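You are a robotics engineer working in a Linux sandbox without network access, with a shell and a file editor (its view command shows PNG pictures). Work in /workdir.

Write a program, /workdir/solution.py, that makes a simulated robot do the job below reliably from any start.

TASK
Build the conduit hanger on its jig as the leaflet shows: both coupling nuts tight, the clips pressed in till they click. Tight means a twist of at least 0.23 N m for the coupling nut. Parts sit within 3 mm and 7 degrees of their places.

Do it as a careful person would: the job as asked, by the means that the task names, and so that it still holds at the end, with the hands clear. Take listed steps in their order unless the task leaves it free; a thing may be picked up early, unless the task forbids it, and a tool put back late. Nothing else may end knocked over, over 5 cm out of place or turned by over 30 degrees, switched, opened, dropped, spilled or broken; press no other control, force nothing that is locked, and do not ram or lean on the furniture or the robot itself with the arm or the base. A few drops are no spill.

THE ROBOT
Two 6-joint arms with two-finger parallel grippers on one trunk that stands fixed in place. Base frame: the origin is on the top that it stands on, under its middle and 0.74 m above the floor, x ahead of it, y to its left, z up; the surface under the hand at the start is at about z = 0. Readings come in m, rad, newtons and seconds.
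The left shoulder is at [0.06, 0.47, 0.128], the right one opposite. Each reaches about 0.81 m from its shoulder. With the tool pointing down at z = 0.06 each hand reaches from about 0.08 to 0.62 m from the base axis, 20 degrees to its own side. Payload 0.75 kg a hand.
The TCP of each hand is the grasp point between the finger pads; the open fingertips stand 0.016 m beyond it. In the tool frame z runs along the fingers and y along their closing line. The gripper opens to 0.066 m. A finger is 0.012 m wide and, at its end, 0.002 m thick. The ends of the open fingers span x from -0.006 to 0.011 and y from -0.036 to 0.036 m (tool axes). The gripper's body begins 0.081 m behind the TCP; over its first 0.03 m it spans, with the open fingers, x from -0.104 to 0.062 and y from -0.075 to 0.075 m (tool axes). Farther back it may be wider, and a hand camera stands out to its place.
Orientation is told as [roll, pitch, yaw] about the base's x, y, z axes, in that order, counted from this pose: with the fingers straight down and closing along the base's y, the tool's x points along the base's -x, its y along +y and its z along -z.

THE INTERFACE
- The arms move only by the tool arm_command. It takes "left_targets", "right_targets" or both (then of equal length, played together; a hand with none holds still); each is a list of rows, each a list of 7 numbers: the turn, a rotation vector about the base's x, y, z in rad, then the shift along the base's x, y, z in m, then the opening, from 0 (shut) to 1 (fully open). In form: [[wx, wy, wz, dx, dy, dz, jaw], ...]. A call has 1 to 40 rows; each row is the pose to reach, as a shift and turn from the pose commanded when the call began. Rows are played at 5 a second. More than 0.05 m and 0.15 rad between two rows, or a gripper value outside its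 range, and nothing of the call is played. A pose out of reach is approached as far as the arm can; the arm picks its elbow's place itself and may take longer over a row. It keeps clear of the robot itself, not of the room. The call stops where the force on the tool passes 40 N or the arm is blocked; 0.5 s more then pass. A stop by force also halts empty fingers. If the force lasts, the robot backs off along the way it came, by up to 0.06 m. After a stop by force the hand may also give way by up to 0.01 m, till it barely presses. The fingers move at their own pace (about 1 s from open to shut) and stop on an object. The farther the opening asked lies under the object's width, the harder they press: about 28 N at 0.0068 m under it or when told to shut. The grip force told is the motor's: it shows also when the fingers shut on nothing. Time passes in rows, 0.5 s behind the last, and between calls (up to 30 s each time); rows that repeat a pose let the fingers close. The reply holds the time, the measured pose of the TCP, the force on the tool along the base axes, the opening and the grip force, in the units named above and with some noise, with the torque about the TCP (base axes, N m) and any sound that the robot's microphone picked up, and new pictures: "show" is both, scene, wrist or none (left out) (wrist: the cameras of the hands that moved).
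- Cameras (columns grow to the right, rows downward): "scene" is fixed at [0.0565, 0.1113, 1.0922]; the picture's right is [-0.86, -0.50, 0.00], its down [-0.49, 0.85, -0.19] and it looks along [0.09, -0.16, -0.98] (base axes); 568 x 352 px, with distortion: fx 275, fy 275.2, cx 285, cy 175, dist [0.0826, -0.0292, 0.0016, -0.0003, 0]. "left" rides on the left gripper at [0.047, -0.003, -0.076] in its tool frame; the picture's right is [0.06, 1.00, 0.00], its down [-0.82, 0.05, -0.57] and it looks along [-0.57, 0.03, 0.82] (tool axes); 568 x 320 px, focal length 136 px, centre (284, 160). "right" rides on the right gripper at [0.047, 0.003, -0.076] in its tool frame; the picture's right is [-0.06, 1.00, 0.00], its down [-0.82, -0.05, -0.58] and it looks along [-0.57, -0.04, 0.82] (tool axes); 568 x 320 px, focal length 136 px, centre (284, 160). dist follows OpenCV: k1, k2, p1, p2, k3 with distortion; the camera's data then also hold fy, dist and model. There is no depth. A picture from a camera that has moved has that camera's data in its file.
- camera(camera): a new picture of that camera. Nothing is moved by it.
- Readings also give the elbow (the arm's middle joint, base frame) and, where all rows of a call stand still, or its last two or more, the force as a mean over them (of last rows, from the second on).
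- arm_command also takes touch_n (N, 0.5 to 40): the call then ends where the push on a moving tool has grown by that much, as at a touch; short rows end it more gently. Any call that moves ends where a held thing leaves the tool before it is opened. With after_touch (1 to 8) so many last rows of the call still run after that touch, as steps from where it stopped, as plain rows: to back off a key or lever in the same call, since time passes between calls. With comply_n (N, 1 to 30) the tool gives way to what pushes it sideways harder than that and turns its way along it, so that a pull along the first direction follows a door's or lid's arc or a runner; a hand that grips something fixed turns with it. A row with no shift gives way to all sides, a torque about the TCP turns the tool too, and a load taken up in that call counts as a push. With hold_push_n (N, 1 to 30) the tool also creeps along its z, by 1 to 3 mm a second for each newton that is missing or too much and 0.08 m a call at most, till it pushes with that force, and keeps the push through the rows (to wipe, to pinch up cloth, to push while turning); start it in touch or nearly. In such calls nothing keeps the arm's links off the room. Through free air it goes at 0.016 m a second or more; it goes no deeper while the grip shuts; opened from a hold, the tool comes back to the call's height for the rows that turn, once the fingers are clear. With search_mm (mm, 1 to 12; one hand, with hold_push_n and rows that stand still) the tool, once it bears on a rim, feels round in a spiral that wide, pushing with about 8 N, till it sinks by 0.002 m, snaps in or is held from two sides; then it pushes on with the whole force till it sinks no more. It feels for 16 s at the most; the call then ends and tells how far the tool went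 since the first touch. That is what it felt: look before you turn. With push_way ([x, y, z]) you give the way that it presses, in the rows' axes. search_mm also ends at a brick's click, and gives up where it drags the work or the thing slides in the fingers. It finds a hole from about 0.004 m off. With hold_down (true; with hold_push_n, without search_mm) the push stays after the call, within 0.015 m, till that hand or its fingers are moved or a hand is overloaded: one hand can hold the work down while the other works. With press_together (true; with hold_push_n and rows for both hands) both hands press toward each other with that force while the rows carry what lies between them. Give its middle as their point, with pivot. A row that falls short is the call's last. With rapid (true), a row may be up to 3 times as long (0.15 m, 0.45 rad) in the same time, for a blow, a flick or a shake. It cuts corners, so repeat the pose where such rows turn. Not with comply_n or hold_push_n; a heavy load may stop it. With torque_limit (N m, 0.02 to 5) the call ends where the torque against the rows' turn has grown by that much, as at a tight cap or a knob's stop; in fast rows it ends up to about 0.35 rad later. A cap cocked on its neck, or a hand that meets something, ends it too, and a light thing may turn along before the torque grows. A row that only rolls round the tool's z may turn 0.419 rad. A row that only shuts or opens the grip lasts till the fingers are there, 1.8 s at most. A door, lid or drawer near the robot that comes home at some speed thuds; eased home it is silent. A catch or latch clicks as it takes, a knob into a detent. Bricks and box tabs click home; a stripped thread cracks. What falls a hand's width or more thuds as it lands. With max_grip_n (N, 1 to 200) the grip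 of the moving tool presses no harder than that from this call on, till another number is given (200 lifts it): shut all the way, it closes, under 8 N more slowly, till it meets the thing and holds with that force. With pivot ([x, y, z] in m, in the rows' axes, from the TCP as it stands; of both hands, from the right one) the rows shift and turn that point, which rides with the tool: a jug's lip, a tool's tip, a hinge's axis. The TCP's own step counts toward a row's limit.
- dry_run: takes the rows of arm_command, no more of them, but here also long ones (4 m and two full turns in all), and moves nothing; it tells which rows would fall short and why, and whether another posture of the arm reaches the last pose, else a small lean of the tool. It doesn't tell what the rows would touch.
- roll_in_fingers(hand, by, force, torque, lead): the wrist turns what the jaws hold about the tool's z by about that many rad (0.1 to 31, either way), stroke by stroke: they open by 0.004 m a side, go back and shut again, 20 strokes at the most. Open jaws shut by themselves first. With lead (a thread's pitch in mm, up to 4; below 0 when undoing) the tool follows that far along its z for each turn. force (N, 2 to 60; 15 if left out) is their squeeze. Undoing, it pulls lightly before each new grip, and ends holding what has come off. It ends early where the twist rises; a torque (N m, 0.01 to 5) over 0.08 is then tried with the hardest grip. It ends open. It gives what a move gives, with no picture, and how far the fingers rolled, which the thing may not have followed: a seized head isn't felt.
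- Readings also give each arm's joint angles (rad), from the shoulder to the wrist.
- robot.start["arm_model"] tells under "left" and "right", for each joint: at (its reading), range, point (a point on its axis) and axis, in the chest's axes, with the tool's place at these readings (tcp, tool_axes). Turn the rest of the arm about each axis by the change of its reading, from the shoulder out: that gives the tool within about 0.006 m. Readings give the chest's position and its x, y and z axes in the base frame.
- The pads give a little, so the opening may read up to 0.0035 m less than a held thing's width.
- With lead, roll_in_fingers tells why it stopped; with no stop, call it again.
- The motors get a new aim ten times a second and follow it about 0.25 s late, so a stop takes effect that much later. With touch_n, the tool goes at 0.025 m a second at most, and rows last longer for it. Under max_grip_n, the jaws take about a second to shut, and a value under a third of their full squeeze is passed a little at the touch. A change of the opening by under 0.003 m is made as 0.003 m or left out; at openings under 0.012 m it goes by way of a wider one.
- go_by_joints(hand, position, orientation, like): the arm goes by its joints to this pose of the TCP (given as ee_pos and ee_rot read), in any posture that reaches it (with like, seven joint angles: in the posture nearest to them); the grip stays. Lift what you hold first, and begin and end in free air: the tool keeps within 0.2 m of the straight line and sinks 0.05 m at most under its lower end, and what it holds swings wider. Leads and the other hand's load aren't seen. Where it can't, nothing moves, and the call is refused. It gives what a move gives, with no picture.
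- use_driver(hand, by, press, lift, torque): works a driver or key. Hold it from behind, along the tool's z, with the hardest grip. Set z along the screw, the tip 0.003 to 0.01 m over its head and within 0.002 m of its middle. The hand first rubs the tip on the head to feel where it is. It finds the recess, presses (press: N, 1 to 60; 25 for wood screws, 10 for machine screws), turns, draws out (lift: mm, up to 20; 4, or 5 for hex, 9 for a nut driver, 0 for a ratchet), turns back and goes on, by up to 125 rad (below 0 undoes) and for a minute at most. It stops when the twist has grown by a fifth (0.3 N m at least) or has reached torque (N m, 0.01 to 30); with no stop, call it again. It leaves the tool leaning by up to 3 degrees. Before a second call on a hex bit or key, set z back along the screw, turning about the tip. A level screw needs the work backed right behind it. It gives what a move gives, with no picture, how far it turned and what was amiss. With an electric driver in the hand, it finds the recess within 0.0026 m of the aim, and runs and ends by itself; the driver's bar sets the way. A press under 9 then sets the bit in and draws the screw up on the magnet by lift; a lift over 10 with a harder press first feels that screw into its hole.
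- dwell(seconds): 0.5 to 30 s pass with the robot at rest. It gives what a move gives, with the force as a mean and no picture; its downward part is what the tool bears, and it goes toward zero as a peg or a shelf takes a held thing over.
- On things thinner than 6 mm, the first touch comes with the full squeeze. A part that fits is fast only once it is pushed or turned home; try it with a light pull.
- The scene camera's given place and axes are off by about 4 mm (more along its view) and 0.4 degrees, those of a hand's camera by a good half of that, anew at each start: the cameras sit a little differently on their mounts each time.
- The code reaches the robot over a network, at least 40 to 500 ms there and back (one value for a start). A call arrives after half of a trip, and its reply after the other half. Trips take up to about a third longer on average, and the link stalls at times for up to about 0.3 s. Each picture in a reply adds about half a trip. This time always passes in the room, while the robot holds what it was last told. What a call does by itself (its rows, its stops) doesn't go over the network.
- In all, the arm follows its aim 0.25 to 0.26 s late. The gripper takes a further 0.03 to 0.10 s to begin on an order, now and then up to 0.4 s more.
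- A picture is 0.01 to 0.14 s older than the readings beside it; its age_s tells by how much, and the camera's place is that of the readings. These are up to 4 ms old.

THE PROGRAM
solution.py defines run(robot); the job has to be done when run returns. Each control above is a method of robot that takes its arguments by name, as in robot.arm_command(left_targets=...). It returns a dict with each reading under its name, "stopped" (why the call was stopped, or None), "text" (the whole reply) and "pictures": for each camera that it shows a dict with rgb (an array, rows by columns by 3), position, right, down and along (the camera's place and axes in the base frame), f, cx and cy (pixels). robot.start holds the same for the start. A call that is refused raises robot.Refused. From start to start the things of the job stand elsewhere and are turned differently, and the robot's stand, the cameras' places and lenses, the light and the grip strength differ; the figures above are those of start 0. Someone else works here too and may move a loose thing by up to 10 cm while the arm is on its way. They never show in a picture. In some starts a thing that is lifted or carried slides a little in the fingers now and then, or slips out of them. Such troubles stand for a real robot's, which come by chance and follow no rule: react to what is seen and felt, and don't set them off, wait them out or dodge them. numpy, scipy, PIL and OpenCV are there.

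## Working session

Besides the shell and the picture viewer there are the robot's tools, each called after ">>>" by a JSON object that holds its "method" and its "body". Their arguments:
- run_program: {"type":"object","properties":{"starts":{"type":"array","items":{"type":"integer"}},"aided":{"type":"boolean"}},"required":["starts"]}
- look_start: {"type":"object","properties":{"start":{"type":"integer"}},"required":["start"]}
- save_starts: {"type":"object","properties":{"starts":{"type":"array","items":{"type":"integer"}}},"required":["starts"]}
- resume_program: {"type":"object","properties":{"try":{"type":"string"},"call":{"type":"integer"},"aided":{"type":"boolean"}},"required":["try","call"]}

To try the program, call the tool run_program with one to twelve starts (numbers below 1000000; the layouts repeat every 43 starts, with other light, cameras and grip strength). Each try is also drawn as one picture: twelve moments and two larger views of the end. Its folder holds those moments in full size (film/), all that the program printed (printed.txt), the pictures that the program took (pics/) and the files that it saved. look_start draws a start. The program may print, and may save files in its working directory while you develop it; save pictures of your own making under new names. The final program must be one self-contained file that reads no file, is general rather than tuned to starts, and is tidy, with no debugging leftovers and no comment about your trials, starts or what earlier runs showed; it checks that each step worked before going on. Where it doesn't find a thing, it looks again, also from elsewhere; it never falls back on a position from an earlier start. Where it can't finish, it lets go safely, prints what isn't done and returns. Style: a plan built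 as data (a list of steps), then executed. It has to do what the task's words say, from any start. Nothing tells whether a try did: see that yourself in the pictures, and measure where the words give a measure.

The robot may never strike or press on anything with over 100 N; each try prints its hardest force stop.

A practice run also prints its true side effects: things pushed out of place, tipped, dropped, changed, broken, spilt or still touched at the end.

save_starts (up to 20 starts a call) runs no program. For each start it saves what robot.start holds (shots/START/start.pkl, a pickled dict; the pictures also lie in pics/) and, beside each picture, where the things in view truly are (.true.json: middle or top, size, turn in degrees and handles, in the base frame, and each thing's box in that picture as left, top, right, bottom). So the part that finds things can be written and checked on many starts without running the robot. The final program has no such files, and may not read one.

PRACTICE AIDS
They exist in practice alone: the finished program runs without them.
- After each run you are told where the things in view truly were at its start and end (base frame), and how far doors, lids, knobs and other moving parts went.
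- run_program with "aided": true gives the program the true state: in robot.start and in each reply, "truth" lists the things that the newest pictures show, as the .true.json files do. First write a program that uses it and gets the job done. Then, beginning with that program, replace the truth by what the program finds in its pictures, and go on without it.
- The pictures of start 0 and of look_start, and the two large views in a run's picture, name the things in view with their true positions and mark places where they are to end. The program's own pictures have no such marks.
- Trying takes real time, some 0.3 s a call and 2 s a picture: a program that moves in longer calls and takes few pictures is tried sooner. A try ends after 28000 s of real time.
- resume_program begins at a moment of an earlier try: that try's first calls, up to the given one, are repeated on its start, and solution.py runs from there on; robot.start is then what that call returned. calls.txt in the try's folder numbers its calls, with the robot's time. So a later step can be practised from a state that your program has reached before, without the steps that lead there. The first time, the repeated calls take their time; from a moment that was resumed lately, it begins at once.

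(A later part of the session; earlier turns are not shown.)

>>> {"method": "run_program", "body": {"starts": [111,112,113,114,115,116,117,118,119,120,121,122], "aided": true}}

```text
start 111: the program ran to its end; ended at 1826 s after 727 calls; force stops 0; side effects: none; picture: runs/032_start111/film.png
truly, at the start (base frame, m): slotted strut middle [0.388, 0.074, 0.011], turned -89.0 degrees; hex bolt middle [0.344, 0.445, 0.024], turned 97.0 degrees; square washer middle [0.403, 0.346, 0.017], turned -82.0 degrees; saddle washer middle [0.063, 0.116, 0.008], turned -159.0 degrees; hex bolt middle [0.133, 0.178, 0.024], turned -43.0 degrees; square washer middle [0.413, 0.274, 0.017], turned -82.0 degrees; saddle washer middle [0.246, 0.333, 0.008], turned -19.0 degrees; coupling nut middle [0.199, -0.147, 0.009], turned -28.0 degrees; coupling nut middle [0.284, -0.212, 0.009], turned 157.0 degrees; small conduit clip middle [0.142, -0.264, 0.011], turned -92.0 degrees; large conduit clip middle [0.463, 0.083, 0.011], turned 73.0 degrees; large conduit clip middle [0.446, -0.339, 0.018], turned 86.0 degrees; small conduit clip middle [0.425, -0.257, 0.014], turned -171.0 degrees; clip holder middle [0.35, -0.25, 0.008], turned -90.0 degrees; spanner middle [0.452, -0.266, 0.005], turned -92.0 degrees; washer holder middle [0.408, 0.31, 0.007], turned -82.0 degrees
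truly, at the end (base frame, m): slotted strut middle [0.28, 0.05, 0.041], turned 90.0 degrees; hex bolt middle [0.28, -0.075, 0.042], turned -35.0 degrees; square washer middle [0.28, -0.075, 0.027], turned 89.0 degrees; saddle washer middle [0.279, -0.074, 0.049], turned -90.0 degrees; saddle washer middle [0.281, 0.174, 0.049], turned 90.0 degrees; coupling nut middle [0.28, 0.175, 0.072], turned 43.0 degrees; coupling nut middle [0.28, -0.075, 0.072], turned -148.0 degrees; small conduit clip middle [0.28, -0.025, 0.061], turned 89.0 degrees; large conduit clip middle [0.28, 0.075, 0.064], turned -90.0 degrees; large conduit clip middle [0.28, 0.025, 0.064], turned -90.0 degrees; small conduit clip middle [0.281, 0.125, 0.061], turned 90.0 degrees; washer holder middle [0.407, 0.31, 0.007], turned -82.0 degrees; clip holder middle [0.35, -0.25, 0.008], turned -90.0 degrees; spanner middle [0.452, -0.266, 0.005], turned -92.0 degrees
The hanger is built.
end call 727 t 1826 cpu 233 MB 192

start 112: the program ran to its end; ended at 2304 s after 957 calls; force stops 2, the hardest at 40 N; side effects: none; picture: runs/032_start112/film.png
truly, at the start (base frame, m): slotted strut middle [0.419, -0.01, 0.011], turned -103.0 degrees; hex bolt middle [0.259, 0.349, 0.024], turned 126.0 degrees; square washer middle [0.355, 0.274, 0.017], turned -87.0 degrees; saddle washer middle [0.207, 0.172, 0.008], turned -12.0 degrees; hex bolt middle [0.506, 0.16, 0.024], turned 41.0 degrees; square washer middle [0.359, 0.202, 0.017], turned -87.0 degrees; saddle washer middle [0.211, 0.279, 0.008], turned 116.0 degrees; coupling nut middle [0.124, -0.107, 0.009], turned 63.0 degrees; coupling nut middle [0.21, -0.04, 0.009], turned 34.0 degrees; small conduit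 clip middle [0.058, -0.212, 0.011], turned -121.0 degrees; large conduit clip middle [0.302, -0.526, 0.011], turned 177.0 degrees; large conduit clip middle [0.415, -0.203, 0.011], turned -118.0 degrees; small conduit clip middle [0.248, -0.282, 0.011], turned 24.0 degrees; washer holder middle [0.357, 0.238, 0.007], turned -87.0 degrees; clip holder middle [0.35, -0.35, 0.008], turned -90.0 degrees; conduit hanger leaflet middle [0.615, -0.155, 0.133], turned -89.0 degrees
truly, at the end (base frame, m): slotted strut middle [0.279, -0.051, 0.044], turned -89.0 degrees; saddle washer middle [0.277, 0.074, 0.055], turned 90.0 degrees; square washer middle [0.277, 0.075, 0.033], turned -180.0 degrees; saddle washer middle [0.28, -0.175, 0.049], turned 91.0 degrees; coupling nut middle [0.28, -0.176, 0.072], turned 144.0 degrees; coupling nut middle [0.276, 0.074, 0.078], turned -23.0 degrees; small conduit clip middle [0.396, -0.021, 0.011], turned -30.0 degrees; large conduit clip middle [0.302, -0.526, 0.011], turned 177.0 degrees; large conduit clip middle [0.415, -0.203, 0.011], turned -118.0 degrees; small conduit clip middle [0.161, 0.1, 0.018], turned -119.0 degrees; clip holder middle [0.35, -0.35, 0.008], turned -90.0 degrees; spanner middle [0.429, -0.356, 0.005], turned -85.0 degrees; washer holder middle [0.357, 0.238, 0.007], turned -87.0 degrees
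Giving up: the small clip at -75 mm did not work out.
Not done: the small clip at -75 mm; the large clip at -25 mm; the large clip at +25 mm; the small cl
end call 957 t 2304 cpu 348 MB 201

start 113: the program ran to its end; ended at 2513 s after 1096 calls; force stops 0; side effects: none; picture: runs/032_start113/film.png
truly, at the start (base frame, m): slotted strut middle [0.131, 0.035, 0.011], turned 84.0 degrees; hex bolt middle [0.216, 0.292, 0.024], turned -73.0 degrees; square washer middle [0.363, 0.373, 0.017], turned -75.0 degrees; saddle washer middle [0.178, 0.377, 0.008], turned -166.0 degrees; hex bolt middle [0.366, 0.236, 0.024], turned 0.0 degrees; square washer middle [0.382, 0.303, 0.017], turned -75.0 degrees; saddle washer middle [0.483, 0.407, 0.008], turned 153.0 degrees; coupling nut middle [0.396, 0.124, 0.009], turned -138.0 degrees; coupling nut middle [0.233, -0.109, 0.009], turned -14.0 degrees; small conduit clip middle [0.234, -0.281, 0.011], turned -121.0 degrees; large conduit clip middle [0.138, -0.237, 0.011], turned -133.0 degrees; large conduit clip middle [0.381, -0.028, 0.011], turned 5.0 degrees; small conduit clip middle [0.438, -0.115, 0.015], turned -101.0 degrees; clip holder middle [0.35, -0.2, 0.008], turned -90.0 degrees; spanner middle [0.477, -0.205, 0.005], turned -83.0 degrees; conduit hanger leaflet middle [0.601, 0.136, 0.133], turned -90.0 degrees
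truly, at the end (base frame, m): slotted strut middle [0.28, 0.1, 0.041], turned -90.0 degrees; hex bolt middle [0.28, -0.025, 0.042], turned -34.0 degrees; square washer middle [0.28, -0.025, 0.027], turned 91.0 degrees; saddle washer middle [0.281, 0.224, 0.049], turned -91.0 degrees; saddle washer middle [0.28, -0.024, 0.049], turned 89.0 degrees; coupling nut middle [0.28, 0.225, 0.072], turned 101.0 degrees; coupling nut middle [0.28, -0.025, 0.072], turned -40.0 degrees; small conduit clip middle [0.28, 0.025, 0.061], turned 89.0 degrees; large conduit clip middle [0.28, 0.075, 0.064], turned -90.0 degrees; large conduit clip middle [0.28, 0.125, 0.064], turned 90.0 degrees; small conduit clip middle [0.281, 0.175, 0.061], turned -90.0 degrees; washer holder middle [0.372, 0.338, 0.007], turned -74.0 degrees; clip holder middle [0.35, -0.2, 0.008], turned -90.0 degrees
The hanger is built.
end call 1096 t 2512 cpu 318 MB 191

start 114: the program ran to its end; ended at 1480 s after 713 calls; force stops 0; side effects: none; picture: runs/032_start114/film.png
truly, at the start (base frame, m): slotted strut middle [0.378, 0.093, 0.011], turned -91.0 degrees; hex bolt middle [0.276, 0.417, 0.024], turned 176.0 degrees; square washer middle [0.344, 0.467, 0.017], turned -85.0 degrees; saddle washer middle [0.467, 0.344, 0.008], turned -87.0 degrees; hex bolt middle [0.167, 0.358, 0.024], turned -13.0 degrees; square washer middle [0.35, 0.396, 0.017], turned -85.0 degrees; saddle washer middle [0.352, 0.323, 0.008], turned -96.0 degrees; coupling nut middle [0.401, -0.376, 0.009], turned 8.0 degrees; coupling nut middle [0.1, 0.046, 0.009], turned -32.0 degrees; small conduit clip middle [0.147, -0.195, 0.011], turned -13.0 degrees; large conduit clip middle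 [0.208, -0.152, 0.011], turned -99.0 degrees; large conduit clip middle [0.24, -0.215, 0.011], turned 179.0 degrees; small conduit clip middle [0.12, -0.321, 0.011], turned 80.0 degrees; clip holder middle [0.285, -0.187, 0.008], turned -90.0 degrees; spanner middle [0.37, -0.195, 0.005], turned -85.0 degrees; conduit hanger leaflet middle [0.597, 0.049, 0.133], turned -71.0 degrees
truly, at the end (base frame, m): slotted strut middle [0.462, -0.364, 0.011], turned 90.0 degrees; hex bolt middle [0.23, -0.025, 0.042], turned -30.0 degrees; square washer middle [0.231, -0.024, 0.027], turned 90.0 degrees; saddle washer middle [0.467, 0.344, 0.008], turned -87.0 degrees; hex bolt middle [0.23, 0.225, 0.042], turned -30.0 degrees; square washer middle [0.231, 0.225, 0.027], turned 90.0 degrees; saddle washer middle [0.352, 0.323, 0.008], turned -96.0 degrees; coupling nut middle [0.401, -0.376, 0.009], turned 8.0 degrees; coupling nut middle [0.1, 0.046, 0.009], turned -32.0 degrees; small conduit clip middle [0.147, -0.195, 0.011], turned -13.0 degrees; large conduit clip middle [0.208, -0.152, 0.011], turned -99.0 degrees; large conduit clip middle [0.24, -0.215, 0.011], turned 179.0 degrees; small conduit clip middle [0.12, -0.321, 0.011], turned 80.0 degrees; washer holder middle [0.347, 0.431, 0.007], turned -85.0 degrees; clip holder middle [0.285, -0.187, 0.008], turned -90.0 degrees; spanner middle [0.37, -0.195, 0.005], turned -85.0 degrees
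Giving up: the strut at +0 mm did not work out.
Not done: the strut at +0 mm; the saddle washer at -125 mm; the saddle washer at +125 mm; the coupli
end call 713 t 1480 cpu 210 MB 194

start 115: the program ran to its end; ended at 831 s after 283 calls; force stops 0; side effects: none; picture: runs/032_start115/film.png
truly, at the start (base frame, m): slotted strut middle [0.379, 0.014, 0.011], turned -94.0 degrees; hex bolt middle [0.14, 0.254, 0.024], turned 131.0 degrees; square washer middle [0.337, 0.327, 0.017], turned -89.0 degrees; saddle washer middle [0.197, 0.142, 0.008], turned -52.0 degrees; hex bolt middle [0.214, 0.312, 0.024], turned -95.0 degrees; square washer middle [0.338, 0.255, 0.017], turned -89.0 degrees; saddle washer middle [0.148, 0.351, 0.008], turned -43.0 degrees; coupling nut middle [0.166, -0.053, 0.009], turned -45.0 degrees; coupling nut middle [0.129, -0.186, 0.009], turned -65.0 degrees; small conduit clip middle [0.406, -0.363, 0.011], turned 11.0 degrees; large conduit clip middle [0.234, -0.349, 0.011], turned 177.0 degrees; large conduit clip middle [0.4, -0.291, 0.011], turned -145.0 degrees; small conduit clip middle [0.474, -0.104, 0.011], turned 3.0 degrees; washer holder middle [0.338, 0.291, 0.007], turned -89.0 degrees; clip holder middle [0.35, -0.35, 0.008], turned -90.0 degrees; conduit hanger leaflet middle [0.632, -0.118, 0.133], turned -98.0 degrees
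truly, at the end (base frame, m): slotted strut middle [0.163, -0.262, 0.018], turned 94.0 degrees; hex bolt middle [0.28, 0.075, 0.042], turned -150.0 degrees; square washer middle [0.28, -0.175, 0.027], turned -90.0 degrees; saddle washer middle [0.197, 0.142, 0.008], turned -52.0 degrees; hex bolt middle [0.28, -0.175, 0.042], turned 90.0 degrees; square washer middle [0.279, 0.074, 0.027], turned 90.0 degrees; saddle washer middle [0.148, 0.351, 0.008], turned -43.0 degrees; coupling nut middle [0.166, -0.053, 0.009], turned -45.0 degrees; coupling nut middle [0.127, -0.185, 0.009], turned -15.0 degrees; small conduit clip middle [0.406, -0.363, 0.011], turned 11.0 degrees; large conduit clip middle [0.234, -0.349, 0.011], turned 177.0 degrees; large conduit clip middle [0.4, -0.291, 0.011], turned -145.0 degrees; small conduit clip middle [0.474, -0.104, 0.011], turned 3.0 degrees; clip holder middle [0.35, -0.35, 0.008], turned -90.0 degrees; spanner middle [0.438, -0.379, 0.005], turned -99.0 degrees; washer holder middle [0.338, 0.291, 0.007], turned -89.0 degrees
Giving up: the strut at +0 mm did not work out.
Not done: the strut at +0 mm; the saddle washer at -125 mm; the saddle washer at +125 mm; the coupli
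end call 283 t 831 cpu 223 MB 190

start 116: the program ran to its end; ended at 981 s after 321 calls; force stops 0; side effects: none; picture: runs/032_start116/film.png
truly, at the start (base frame, m): slotted strut middle [0.41, 0.064, 0.011], turned -102.0 degrees; hex bolt middle [0.271, 0.451, 0.024], turned -129.0 degrees; square washer middle [0.353, 0.343, 0.017], turned -79.0 degrees; saddle washer middle [0.226, 0.386, 0.008], turned -160.0 degrees; hex bolt middle [0.118, 0.005, 0.024], turned 9.0 degrees; square washer middle [0.367, 0.273, 0.017], turned -79.0 degrees; saddle washer middle [0.113, 0.187, 0.008], turned 22.0 degrees; coupling nut middle [0.358, -0.411, 0.009], turned 66.0 degrees; coupling nut middle [0.169, -0.22, 0.009], turned -42.0 degrees; small conduit clip middle [0.265, -0.164, 0.015], turned 73.0 degrees; large conduit clip middle [0.451, -0.199, 0.016], turned -178.0 degrees; large conduit clip middle [0.183, -0.095, 0.011], turned 5.0 degrees; small conduit clip middle [0.186, -0.299, 0.011], turned 10.0 degrees; washer holder middle [0.36, 0.308, 0.007], turned -79.0 degrees; conduit hanger leaflet middle [0.602, 0.133, 0.133], turned -86.0 degrees; clip holder middle [0.35, -0.25, 0.008], turned -90.0 degrees
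truly, at the end (base frame, m): slotted strut middle [0.279, 0.051, 0.041], turned 90.0 degrees; hex bolt middle [0.28, -0.075, 0.042], turned -150.0 degrees; square washer middle [0.28, -0.074, 0.027], turned -90.0 degrees; saddle washer middle [0.226, 0.386, 0.008], turned -160.0 degrees; hex bolt middle [0.28, 0.175, 0.042], turned 149.0 degrees; saddle washer middle [0.113, 0.187, 0.008], turned 22.0 degrees; coupling nut middle [0.358, -0.411, 0.009], turned 66.0 degrees; coupling nut middle [0.169, -0.22, 0.009], turned -42.0 degrees; small conduit clip middle [0.265, -0.164, 0.015], turned 73.0 degrees; large conduit clip middle [0.451, -0.199, 0.016], turned -178.0 degrees; large conduit clip middle [0.183, -0.095, 0.011], turned 5.0 degrees; small conduit clip middle [0.186, -0.299, 0.011], turned 10.0 degrees; washer holder middle [0.36, 0.308, 0.007], turned -78.0 degrees; clip holder middle [0.35, -0.25, 0.008], turned -90.0 degrees; spanner middle [0.496, -0.25, 0.005], turned -60.0 degrees
Giving up: the bolt at -125 mm did not work out.
Not done: the bolt at -125 mm; the bolt at +125 mm; the square washer at -125 mm; the square washer 
end call 321 t 981 cpu 270 MB 197

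start 117: the program ran to its end; ended at 1864 s after 695 calls; force stops 0; side effects: none; picture: runs/032_start117/film.png
truly, at the start (base frame, m): slotted strut middle [0.37, -0.014, 0.011], turned -92.0 degrees; hex bolt middle [0.421, 0.231, 0.024], turned 14.0 degrees; square washer middle [0.303, 0.284, 0.017], turned -66.0 degrees; saddle washer middle [0.458, 0.173, 0.008], turned -95.0 degrees; hex bolt middle [0.404, 0.388, 0.024], turned -142.0 degrees; square washer middle [0.332, 0.219, 0.017], turned -66.0 degrees; saddle washer middle [0.451, 0.022, 0.008], turned -126.0 degrees; coupling nut middle [0.443, -0.069, 0.009], turned 168.0 degrees; coupling nut middle [0.328, -0.56, 0.009], turned 128.0 degrees; small conduit clip middle [0.379, -0.204, 0.011], turned -91.0 degrees; large conduit clip middle [0.098, -0.013, 0.011], turned -104.0 degrees; large conduit clip middle [0.202, -0.309, 0.011], turned -131.0 degrees; small conduit clip middle [0.438, -0.264, 0.019], turned -22.0 degrees; washer holder middle [0.317, 0.251, 0.007], turned -66.0 degrees; clip holder middle [0.35, -0.35, 0.008], turned -90.0 degrees; spanner middle [0.437, -0.328, 0.005], turned -90.0 degrees
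truly, at the end (base frame, m): slotted strut middle [0.28, -0.05, 0.041], turned 90.0 degrees; square washer middle [0.28, -0.175, 0.027], turned 179.0 degrees; saddle washer middle [0.279, -0.175, 0.049], turned -90.0 degrees; saddle washer middle [0.281, 0.075, 0.049], turned -90.0 degrees; coupling nut middle [0.28, 0.075, 0.072], turned -88.0 degrees; coupling nut middle [0.28, -0.175, 0.072], turned -95.0 degrees; small conduit clip middle [0.281, 0.025, 0.061], turned -90.0 degrees; large conduit clip middle [0.28, -0.025, 0.064], turned 90.0 degrees; large conduit clip middle [0.28, -0.075, 0.064], turned 90.0 degrees; small conduit clip middle [0.28, -0.125, 0.061], turned -90.0 degrees; clip holder middle [0.35, -0.35, 0.008], turned -90.0 degrees; spanner middle [0.437, -0.328, 0.005], turned -90.0 degrees; washer holder middle [0.317, 0.252, 0.007], turned -66.0 degrees
The hanger is built.
end call 695 t 1864 cpu 250 MB 193

start 118: the program ran to its end; ended at 2516 s after 1082 calls; force stops 0; side effects: none; picture: runs/032_start118/film.png
truly, at the start (base frame, m): slotted strut middle [0.44, 0.056, 0.011], turned 81.0 degrees; hex bolt middle [0.186, 0.138, 0.024], turned -45.0 degrees; square washer middle [0.387, 0.366, 0.017], turned -97.0 degrees; saddle washer middle [0.226, 0.416, 0.008], turned 87.0 degrees; hex bolt middle [0.352, 0.081, 0.024], turned 73.0 degrees; square washer middle [0.379, 0.294, 0.017], turned -97.0 degrees; saddle washer middle [0.5, 0.343, 0.008], turned -74.0 degrees; coupling nut middle [0.348, -0.024, 0.009], turned -99.0 degrees; coupling nut middle [0.146, 0.031, 0.009], turned -107.0 degrees; small conduit clip middle [0.176, -0.351, 0.011], turned -40.0 degrees; large conduit clip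 middle [0.348, 0.125, 0.011], turned 176.0 degrees; large conduit clip middle [0.452, -0.217, 0.019], turned 53.0 degrees; small conduit clip middle [0.225, -0.227, 0.011], turned 147.0 degrees; washer holder middle [0.383, 0.33, 0.007], turned -97.0 degrees; clip holder middle [0.35, -0.25, 0.008], turned -90.0 degrees; spanner middle [0.452, -0.261, 0.005], turned -84.0 degrees
truly, at the end (base frame, m): slotted strut middle [0.282, 0.1, 0.04], turned -90.0 degrees; hex bolt middle [0.28, 0.175, 0.042], turned 150.0 degrees; square washer middle [0.28, -0.075, 0.027], turned 0.0 degrees; saddle washer middle [0.281, 0.176, 0.049], turned 90.0 degrees; hex bolt middle [0.28, -0.075, 0.042], turned 30.0 degrees; saddle washer middle [0.159, -0.259, 0.008], turned 120.0 degrees; coupling nut middle [0.348, -0.024, 0.009], turned -99.0 degrees; coupling nut middle [0.146, 0.031, 0.009], turned -107.0 degrees; small conduit clip middle [0.176, -0.351, 0.011], turned -40.0 degrees; large conduit clip middle [0.348, 0.125, 0.011], turned 176.0 degrees; large conduit clip middle [0.452, -0.217, 0.019], turned 53.0 degrees; small conduit clip middle [0.225, -0.227, 0.011], turned 147.0 degrees; washer holder middle [0.383, 0.33, 0.007], turned -97.0 degrees; clip holder middle [0.35, -0.25, 0.008], turned -90.0 degrees; spanner middle [0.452, -0.261, 0.005], turned -84.0 degrees
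Giving up: the saddle washer at +125 mm did not work out.
Not done: the saddle washer at +125 mm; the coupling nut at -125 mm; the coupling nut at +125 mm; th
end call 1082 t 2516 cpu 533 MB 200

start 119: the program ran to its end; ended at 2261 s after 840 calls; force stops 4, the hardest at 48 N; side effects: none; picture: runs/032_start119/film.png
truly, at the start (base frame, m): slotted strut middle [0.284, 0.071, 0.011], turned 87.0 degrees; hex bolt middle [0.378, 0.072, 0.024], turned -20.0 degrees; square washer middle [0.202, 0.393, 0.017], turned -86.0 degrees; saddle washer middle [0.333, 0.419, 0.008], turned -92.0 degrees; hex bolt middle [0.084, 0.176, 0.024], turned -81.0 degrees; square washer middle [0.208, 0.321, 0.017], turned -86.0 degrees; saddle washer middle [0.47, 0.373, 0.008], turned -154.0 degrees; coupling nut middle [0.185, -0.399, 0.009], turned 50.0 degrees; coupling nut middle [0.087, -0.043, 0.009], turned 120.0 degrees; small conduit clip middle [0.022, -0.219, 0.011], turned -172.0 degrees; large conduit clip middle [-0.016, -0.129, 0.011], turned 171.0 degrees; large conduit clip middle [0.389, -0.168, 0.011], turned 5.0 degrees; small conduit clip middle [0.179, -0.17, 0.011], turned -116.0 degrees; conduit hanger leaflet middle [0.535, 0.028, 0.133], turned -87.0 degrees; washer holder middle [0.205, 0.357, 0.007], turned -86.0 degrees; spanner middle [0.363, -0.25, 0.005], turned -76.0 degrees
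truly, at the end (base frame, m): slotted strut middle [0.18, 0.05, 0.041], turned 90.0 degrees; saddle washer middle [0.18, 0.174, 0.049], turned -90.0 degrees; saddle washer middle [0.18, -0.075, 0.049], turned 89.0 degrees; coupling nut middle [0.18, -0.075, 0.072], turned -139.0 degrees; coupling nut middle [0.18, 0.175, 0.072], turned 153.0 degrees; small conduit clip middle [0.18, -0.025, 0.061], turned 89.0 degrees; large conduit clip middle [0.18, 0.075, 0.064], turned -90.0 degrees; large conduit clip middle [0.18, 0.025, 0.064], turned -90.0 degrees; small conduit clip middle [0.18, 0.125, 0.061], turned 90.0 degrees; washer holder middle [0.205, 0.357, 0.007], turned -86.0 degrees; clip holder middle [0.25, -0.25, 0.008], turned -90.0 degrees; spanner middle [0.357, -0.252, 0.005], turned -83.0 degrees
The hanger is built.
end call 840 t 2260 cpu 296 MB 268

start 120: the program ran to its end; ended at 1576 s after 540 calls; force stops 0; side effects: none; picture: runs/032_start120/film.png
truly, at the start (base frame, m): slotted strut middle [0.395, 0.05, 0.011], turned -90.0 degrees; hex bolt middle [0.362, 0.249, 0.024], turned 102.0 degrees; square washer middle [0.293, 0.379, 0.017], turned -88.0 degrees; saddle washer middle [0.446, 0.383, 0.008], turned 25.0 degrees; hex bolt middle [0.152, 0.283, 0.024], turned 129.0 degrees; square washer middle [0.295, 0.307, 0.017], turned -88.0 degrees; saddle washer middle [0.54, 0.364, 0.008], turned -175.0 degrees; coupling nut middle [0.285, -0.176, 0.009], turned -156.0 degrees; coupling nut middle [0.109, -0.119, 0.009], turned 116.0 degrees; small conduit clip middle [0.312, -0.438, 0.011], turned 136.0 degrees; large conduit clip middle [0.188, 0.012, 0.011], turned 21.0 degrees; large conduit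 clip middle [0.424, -0.138, 0.011], turned -108.0 degrees; small conduit clip middle [0.41, -0.268, 0.015], turned 0.0 degrees; clip holder middle [0.35, -0.25, 0.008], turned -90.0 degrees; spanner middle [0.43, -0.296, 0.005], turned -94.0 degrees; conduit hanger leaflet middle [0.611, -0.015, 0.133], turned -85.0 degrees
truly, at the end (base frame, m): slotted strut middle [0.279, 0.051, 0.041], turned 90.0 degrees; hex bolt middle [0.28, 0.175, 0.042], turned -149.0 degrees; square washer middle [0.279, -0.074, 0.027], turned -90.0 degrees; saddle washer middle [0.446, 0.383, 0.008], turned 25.0 degrees; hex bolt middle [0.28, -0.075, 0.042], turned 151.0 degrees; saddle washer middle [0.54, 0.364, 0.008], turned -175.0 degrees; coupling nut middle [0.285, -0.176, 0.009], turned -156.0 degrees; coupling nut middle [0.109, -0.119, 0.009], turned 116.0 degrees; small conduit clip middle [0.312, -0.438, 0.011], turned 136.0 degrees; large conduit clip middle [0.188, 0.012, 0.011], turned 21.0 degrees; large conduit clip middle [0.424, -0.138, 0.011], turned -108.0 degrees; small conduit clip middle [0.41, -0.268, 0.015], turned 0.0 degrees; washer holder middle [0.294, 0.342, 0.007], turned -88.0 degrees; spanner middle [0.43, -0.296, 0.005], turned -94.0 degrees; clip holder middle [0.35, -0.25, 0.008], turned -90.0 degrees
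Giving up: the square washer at -125 mm did not work out.
Not done: the square washer at -125 mm; the square washer at +125 mm; the strut at +0 mm; the saddle
end call 540 t 1576 cpu 470 MB 200

start 121: the program ran to its end; ended at 1903 s after 617 calls; force stops 0; side effects: none; picture: runs/032_start121/film.png
truly, at the start (base frame, m): slotted strut middle [0.436, -0.066, 0.011], turned -85.0 degrees; hex bolt middle [0.347, -0.037, 0.024], turned -115.0 degrees; square washer middle [0.386, 0.213, 0.017], turned -61.0 degrees; saddle washer middle [0.325, 0.381, 0.008], turned 10.0 degrees; hex bolt middle [0.117, 0.072, 0.024], turned 55.0 degrees; square washer middle [0.421, 0.15, 0.017], turned -61.0 degrees; saddle washer middle [0.212, 0.296, 0.008], turned -178.0 degrees; coupling nut middle [0.286, -0.438, 0.009], turned -124.0 degrees; coupling nut middle [0.348, -0.087, 0.009], turned -36.0 degrees; small conduit clip middle [0.166, -0.165, 0.011], turned -62.0 degrees; large conduit clip middle [0.23, -0.363, 0.011], turned -21.0 degrees; large conduit clip middle [0.405, -0.454, 0.011], turned 45.0 degrees; small conduit clip middle [0.226, -0.258, 0.011], turned 8.0 degrees; washer holder middle [0.403, 0.181, 0.007], turned -61.0 degrees; conduit hanger leaflet middle [0.642, -0.088, 0.133], turned -89.0 degrees; clip holder middle [0.35, -0.35, 0.008], turned -90.0 degrees
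truly, at the end (base frame, m): slotted strut middle [0.436, -0.066, 0.011], turned -85.0 degrees; hex bolt middle [0.308, 0.015, 0.025], turned 20.0 degrees; square washer middle [0.386, 0.213, 0.017], turned -61.0 degrees; saddle washer middle [0.325, 0.381, 0.008], turned 10.0 degrees; hex bolt middle [0.28, 0.075, 0.042], turned 33.0 degrees; square washer middle [0.421, 0.15, 0.017], turned -61.0 degrees; saddle washer middle [0.212, 0.296, 0.008], turned -178.0 degrees; coupling nut middle [0.286, -0.438, 0.009], turned -124.0 degrees; coupling nut middle [0.348, -0.087, 0.009], turned -36.0 degrees; small conduit clip middle [0.166, -0.165, 0.011], turned -62.0 degrees; large conduit clip middle [0.23, -0.363, 0.011], turned -21.0 degrees; large conduit clip middle [0.405, -0.454, 0.011], turned 45.0 degrees; small conduit clip middle [0.226, -0.258, 0.011], turned 8.0 degrees; clip holder middle [0.35, -0.35, 0.008], turned -90.0 degrees; spanner middle [0.492, -0.349, 0.005], turned -92.0 degrees; washer holder middle [0.403, 0.181, 0.007], turned -61.0 degrees
Giving up: the bolt at +125 mm did not work out.
Not done: the bolt at +125 mm; the square washer at -125 mm; the square washer at +125 mm; the strut
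end call 617 t 1903 cpu 629 MB 197

start 122: the program ran to its end; ended at 2505 s after 925 calls; force stops 0; side effects: none; picture: runs/032_start122/film.png
truly, at the start (base frame, m): slotted strut middle [0.345, -0.05, 0.011], turned -90.0 degrees; hex bolt middle [0.248, 0.161, 0.024], turned -114.0 degrees; square washer middle [0.314, 0.334, 0.017], turned -112.0 degrees; saddle washer middle [0.42, 0.338, 0.008], turned -73.0 degrees; hex bolt middle [0.125, 0.023, 0.024], turned -64.0 degrees; square washer middle [0.287, 0.267, 0.017], turned -112.0 degrees; saddle washer middle [0.495, 0.205, 0.008], turned -93.0 degrees; coupling nut middle [0.14, -0.294, 0.009], turned 150.0 degrees; coupling nut middle [0.296, -0.038, 0.009], turned 87.0 degrees; small conduit clip middle [0.399, -0.33, 0.015], turned 79.0 degrees; large conduit clip middle [0.407, 0.009, 0.011], turned 130.0 degrees; large conduit clip middle [0.081, -0.198, 0.011], turned 149.0 degrees; small conduit clip middle [0.042, -0.315, 0.011], turned -76.0 degrees; washer holder middle [0.3, 0.3, 0.007], turned -112.0 degrees; clip holder middle [0.3, -0.35, 0.008], turned -90.0 degrees; conduit hanger leaflet middle [0.593, -0.111, 0.133], turned -100.0 degrees
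truly, at the end (base frame, m): slotted strut middle [0.231, 0.001, 0.037], turned 90.0 degrees; hex bolt middle [0.23, 0.075, 0.042], turned -30.0 degrees; square washer middle [0.339, 0.039, 0.003], turned -90.0 degrees; saddle washer middle [0.42, 0.338, 0.008], turned -73.0 degrees; hex bolt middle [0.381, -0.1, 0.024], turned 124.0 degrees; square washer middle [0.231, 0.076, 0.028], turned 180.0 degrees; saddle washer middle [0.495, 0.205, 0.008], turned -93.0 degrees; coupling nut middle [0.14, -0.294, 0.009], turned 150.0 degrees; coupling nut middle [0.296, -0.038, 0.009], turned 87.0 degrees; small conduit clip middle [0.399, -0.33, 0.015], turned 79.0 degrees; large conduit clip middle [0.407, 0.009, 0.011], turned 130.0 degrees; large conduit clip middle [0.081, -0.198, 0.011], turned 149.0 degrees; small conduit clip middle [0.042, -0.315, 0.011], turned -76.0 degrees; clip holder middle [0.3, -0.35, 0.008], turned -90.0 degrees; spanner middle [0.387, -0.393, 0.005], turned -81.0 degrees; washer holder middle [0.3, 0.3, 0.007], turned -112.0 degrees
Giving up: the bolt at +125 mm did not work out.
Not done: the bolt at +125 mm; the square washer at -125 mm; the square washer at +125 mm; the strut
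end call 925 t 2505 cpu 407 MB 285
```

```bash
cd /workdir; python summ.py 032 | cut -c1-200 | uniq -f1 | head -150; wc -l src/*
```

```text
032_start111 BUILT N 32 ['end call 727 t 1826 cpu 233 MB 192'] aside0
   0:L 0:L 1:L 2:Lx3 3:L 4:Lx2 5:Lx2 6:L 7:R 7:R 7: 7:RLL[29.7 0.44] 8:RRx2[29.8 0.36] 9:RLx4 10:LLx2 11:RR 12:RRR
   0@41 {#49 CHAOS bolt at [241 168 72] jig [-117 -39] gap 0.0}
   0@41 T forced drop.
   7@269 {#278 CHAOS coupling nut at [230 -124 129] jig [174 -50] gap 0.0}
   7@269 T forced drop.
   7@280 {#291 CHAOS coupling nut at [347 -53 114] jig [103 67] gap 0.0}
   7@280 T forced drop.
032_start112 FAILED N 24 ['end call 957 t 2304 cpu 348 MB 201'] aside0
   0:L 1:R(s0.64) 1:(s0.44) 1: 1:R(s0.65) 1:(s0.53) 1: 1:(s0.49) 1:L 1: 1:R 2:L 3:L 4:R 4:L 4: 4: 4: 4: 4: 4: 4: 4:L(s0.41) 4:L 5:L 6:LR 7:LLL[29.8 0.36] 8:RRR[29.7 0.33] 9:RR 9:R 9: 9:R 9:RL 9: 9:(s0
   1@63 T the fingers did not close well on the bolt.
   1@92 T no bolt lies where one was seen.
   1@100 T the fingers did not close well on the bolt.
   1@109 T no bolt lies where one was seen.
   1@122 {#130 CHAOS bolt at [444 6.5 76] jig [-57 164] gap 0.0}
   1@122 T forced drop.
   4@216 {#228 CHAOS strut at [281 -55 103] jig [5.0 0.9] gap 0.0}
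   4@216 T forced drop.
   4@230 {#249 stopped in row 5 (left hand): the force on the tool passed its limit at 40 N (the readings are from after the stop); the com
   4@230 T stopped in row 5 (left hand): the force on the tool passed its limit at 40 N (the readings are from after the stop); the command
   4@251 T the robot refused a move (it found no way there; nothing moved).
   4@266 {#268 stopped in row 2 (left hand): the held thing left the tool; the commanded pose is now the measured one}
   4@266 T the robot refused a move (it found no way there; nothing moved).
   4@269 T it slipped out of the fingers.
   4@270 {#299 stopped in row 4 (left hand): the force on the tool passed its limit at 40 N (the readings are from after the stop); the com
   4@270 T stopped in row 4 (left hand): the force on the tool passed its limit at 40 N (the readings are from after the stop); the command
   9@640 {#663 CHAOS small clip at [281 -217 125] jig [167 0.8] gap 0.0}
   9@640 T forced drop.
   9@665 T it did not click.
   9@812 T no small clip lies where one was seen.
   9@817 T it did not click.
   9@948 Giving up: the small clip at -75 mm did not work out.
   9@948 Not done: the small clip at -75 mm; the large clip at -25 mm; the large clip at +25 mm; the small clip at +75 mm.
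032_start113 BUILT N 28 ['end call 1096 t 2512 cpu 318 MB 191'] aside0
   0:L 1:L 2:L 3:L 4:L 4:Rx7 4: 4:Rx10 4:Rx10 4: 4:Rx10 4:R 4: 4:R 5:L 6:L 7:L 7:L 7: 7:LL[29.8 0.32] 8:RRR[30.0 0.39] 9:RL 10:R 10:LL 11:RRR 12:RRRx3
   4@133 {#142 CHAOS strut at [279 95 100] jig [4.9 -1.0] gap 0.0}
   4@133 T forced drop.
   4@144 T it does not sit in its place.
   4@250 T the strut would not go in.
   4@584 {#597 stopped in row 4 (right hand): the held thing left the tool; the commanded pose is now the measured one}
   4@584 T stopped in row 4 (right hand): the held thing left the tool; the commanded pose is now the measured one.
   7@680 {#689 CHAOS coupling nut at [399 85 40] jig [15 119] gap 0.0}
   7@680 T forced drop.
   7@691 {#702 CHAOS coupling nut at [402 115 57] jig [-16 122] gap 0.0}
   7@691 T forced drop.
   10@930 {#938 stopped in row 5 (right hand): the held thing left the tool; the commanded pose is now the measured one}
   10@930 {#939 CHAOS large clip at [385 -36 87] jig [136 105] gap 0.0}
   10@930 T forced drop.
032_start114 FAILED N 27 ['end call 713 t 1480 cpu 210 MB 194'] aside0
   0:L 1:L 2:L 3:L 4:L 4:R 4: 4: 4:Rx10 4: 4:Rx10 4:Rx10 4: 4:Rx10 4:Rx10 4:
   4@138 {#149 CHAOS strut at [253 93 129] jig [7.4 24] gap 0.0}
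   4@138 T forced drop.
   4@151 {#162 stopped in row 5 (right hand): the arm was blocked; the commanded pose is now the measured one}
   4@151 T stopped in row 5 (right hand): the arm was blocked; the commanded pose is now the measured one.
   4@164 {#165 stopped in row 6 (right hand): the arm was blocked; the commanded pose is now the measured one}
   4@164 T stopped in row 6 (right hand): the arm was blocked; the commanded pose is now the measured one.
   4@167 {#168 stopped in row 5 (right hand): the arm was blocked; the commanded pose is now the measured one}
   4@167 T stopped in row 5 (right hand): the arm was blocked; the commanded pose is now the measured one.
   4@170 T the strut would not go in.
   4@702 Giving up: the strut at +0 mm did not work out.
   4@702 Not done: the strut at +0 mm; the saddle washer at -125 mm; the saddle washer at +125 mm; the coupling nut at -125 mm; the couplin
032_start115 FAILED N 30 ['end call 283 t 831 cpu 223 MB 190'] aside0
   0:L 1:L 2:L 3:Lx2 4:L 4:RR(s0.74) 4: 4:(s0.57) 4:R(s0.69) 4: 4:R(s0.76) 4:R(s0.67) 4: 4:R(s0.62) 4:R 4:
   4@158 {#166 CHAOS strut at [282 -52 105] jig [1.1 1.4] gap 0.0}
   4@158 T forced drop.
   4@168 T the fingers did not close well on the strut.
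   4@220 T no strut lies where one was seen.
   4@225 T the fingers did not close well on the strut.
   4@280 Giving up: the strut at +0 mm did not work out.
   4@280 Not done: the strut at +0 mm; the saddle washer at -125 mm; the saddle washer at +125 mm; the coupling nut at -125 mm; the couplin
032_start116 FAILED N 33 ['end call 321 t 981 cpu 270 MB 197'] aside0
   0:L 0:L 1:L 2:L 3:L 4:L 4:R(s0.59) 4: 2:(s0.10) 2: 1:(s0.31) 1: 0: 0:L(s0.72) 0:L 0: 0:L 0:L 0: 0:L 0: 0:
   0@41 {#49 CHAOS bolt at [224 103 78] jig [-53 -56] gap 0.0}
   0@41 T forced drop.
   4@156 {#165 CHAOS strut at [281 46 98] jig [3.7 1.8] gap 0.0}
   4@156 T forced drop.
   4@167 {#195 stopped in row 4 (right hand): the force on the tool changed by as much as was asked; the commanded pose now lies on the row
   4@167 T stopped in row 4 (right hand): the force on the tool changed by as much as was asked; the commanded pose now lies on the row's l
   2@201 T no square washer lies where one was seen.
   1@212 T no bolt lies where one was seen.
   0@220 {#224 stopped in row 5 (left hand): the force on the tool changed by as much as was asked; the commanded pose now lies on the row'
   0@220 T stopped in row 5 (left hand): the force on the tool changed by as much as was asked; the commanded pose now lies on the row's li
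   0@226 {#230 stopped in row 5 (left hand): the force on the tool changed by as much as was asked; the commanded pose now lies on the row'
   0@226 T stopped in row 5 (left hand): the force on the tool changed by as much as was asked; the commanded pose now lies on the row's li
   0@232 {#236 stopped in row 5 (left hand): the force on the tool changed by as much as was asked; the commanded pose now lies on the row'
   0@232 T stopped in row 5 (left hand): the force on the tool changed by as much as was asked; the commanded pose now lies on the row's li
   0@238 {#242 stopped in row 5 (left hand): the force on the tool changed by as much as was asked; the commanded pose now lies on the row'
   0@238 T stopped in row 5 (left hand): the force on the tool changed by as much as was asked; the commanded pose now lies on the row's li
   0@244 T it slipped out of the fingers.
   0@250 T no bolt can be found.
   0@318 Giving up: the bolt at -125 mm did not work out.
   0@318 Not done: the bolt at -125 mm; the bolt at +125 mm; the square washer at -125 mm; the square washer at +125 mm; the strut at +0 mm
032_start117 BUILT N 33 ['end call 695 t 1864 cpu 250 MB 193'] aside0
   0:L 0:(s0.49) 0: 0:Lx4 1:L 2:L 3:Lx2 4:R 4: 5:R 6:Lx2 7:RLL[29.7 0.40] 8:RR 8:R[29.8 0.42] 9:RL 10:LRL 10:RR 11:RLR 12:RR
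   0@41 {#50 CHAOS bolt at [307 96 74] jig [-147 28] gap 0.0}
   0@41 T forced drop.
   0@52 T no bolt lies where one was seen.
   4@188 {#198 CHAOS strut at [278 -47 84] jig [-3.4 -0.9] gap 0.0}
   4@188 T forced drop.
   8@380 {#401 CHAOS coupling nut at [356 -516 99] jig [466 76] gap 0.0}
   8@380 T forced drop.
   10@517 {#554 CHAOS large clip at [339 -18 93] jig [-33 59] gap 0.0}
   10@517 T forced drop.
032_start118 FAILED N 33 ['end call 1082 t 2516 cpu 533 MB 200'] aside0
   0:L 1:L 1: 1: 1: 1: 1: 1:RRR(s0.55) 2:L 3:Lx3 4:L 4:Lx4 4: 4:L 5:L 5:Lx2 6:Lx5 6:R 6: 6: 6:Rx10 6: 6:Rx5 6:Rx8 6: 6:Rx10 6:Rx8 6:
   1@58 {#66 CHAOS bolt at [279 -76 73] jig [126 -1.1] gap 0.0}
   1@58 T forced drop.
   1@68 T no bolt can be found.
   4@472 {#483 CHAOS strut at [281 48 79] jig [2.6 1.0] gap 0.0}
   4@472 T forced drop.
   4@485 T it does not sit in its place.
   5@584 {#594 CHAOS saddle washer at [247 392 78] jig [-342 -33] gap 0.0}
   5@584 T forced drop.
   6@626 T it does not sit in its place.
   6@676 T the saddle washer met nothing at its seat.
   6@698 T no free way for the right arm.
   6@698 T the saddle washer met nothing at its seat.
   6@1072 Giving up: the saddle washer at +125 mm did not work out.
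   6@1072 Not done: the saddle washer at +125 mm; the coupling nut at -125 mm; the coupling nut at +125 mm; the small clip at -75 mm; the la
032_start119 BUILT N 23 ['end call 840 t 2260 cpu 296 MB 268'] aside1
   0:L 0:L 0: 0:LLx9(s0.73) 1:R(s0.77) 1: 1: 1:LLx2(s0.70) 2:L 2:L 3:L 4:Lx2 4: 5:L 6:L 7:L[29.7 0.33] 8:RR 8:R 8: 8:LRx2[29.8 0.38] 9:R 9:RR 10:RLL 11:RR 12:RLL
{#50 CHAOS coupling nut at [232 -84 76] jig [134 51] gap 0.0} A coupling nut was not moved aside: forced drop.
   0@55 {#66 CHAOS bolt at [180 172 72] jig [-122 -0.8] gap 0.0}
   0@55 T forced drop.
   0@68 T it does not sit in its place.
   1@172 {#179 stopped in row 3 (right hand): the force on the tool passed its limit at 48 N (the readings are from after the stop); the co
   1@172 {#180 stopped in row 2 (right hand): the force on the tool passed its limit at 48 N (the readings are from after the stop); the co
   1@172 T stopped in row 3 (right hand): the force on the tool passed its limit at 48 N (the readings are from after the stop); the comman
   1@181 {#182 stopped in row 3 (right hand): the force on the tool passed its limit at 45 N (the readings are from after the stop); the co
   1@181 {#183 stopped in row 2 (right hand): the force on the tool passed its limit at 46 N (the readings are from after the stop); the co
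   1@181 T stopped in row 3 (right hand): the force on the tool passed its limit at 45 N (the readings are from after the stop); the comman
   2@262 {#271 CHAOS square washer at [211 307 95] jig [-257 29] gap 0.0}
   2@262 T forced drop.
   4@332 T it does not sit in its place.
   8@496 {#518 heard: thud}
   8@496 {#519 CHAOS coupling nut at [211 -85 142] jig [134 31] gap 0.0}
   8@496 T forced drop.
   8@521 {#529 stopped in row 4 (right hand): the force on the tool changed by as much as was asked; the commanded pose now lies on the row
   8@521 T stopped in row 4 (right hand): the force on the tool changed by as much as was asked; the commanded pose now lies on the row's l
   9@628 {#636 CHAOS small clip at [255 -118 72] jig [167 74] gap 0.0}
   9@628 T forced drop.
032_start120 FAILED N 33 ['end call 540 t 1576 cpu 470 MB 200'] aside0
   0:L 1:Lx4 2:L 3:L 4:L 4:(s0.30) 4: 2:(s0.05) 2: 2:(s0.11) 2: 2: 2: 2: 2: 2: 2: 2:
   4@160 {#170 CHAOS strut at [281 42 79] jig [7.2 0.9] gap 0.0}
   4@160 T forced drop.
   4@172 T no strut lies where one was seen.
   2@186 T no square washer lies where one was seen.
   2@200 T no square washer can be found.
   2@537 Giving up: the square washer at -125 mm did not work out.
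   2@537 Not done: the square washer at -125 mm; the square washer at +125 mm; the strut at +0 mm; the saddle washer at -125 mm; the saddle
   147 src/a_geometry.py
   137 src/b_shapes.py
   285 src/c_vision.py
   240 src/d_arm.py
   123 src/e_grips.py
   322 src/f_bench.py
   133 src/g_looking.py
   271 src/h_survey.py
   229 src/i_handling.py
   190 src/j_fitting.py
   184 src/k_job.py
  2261 total
```

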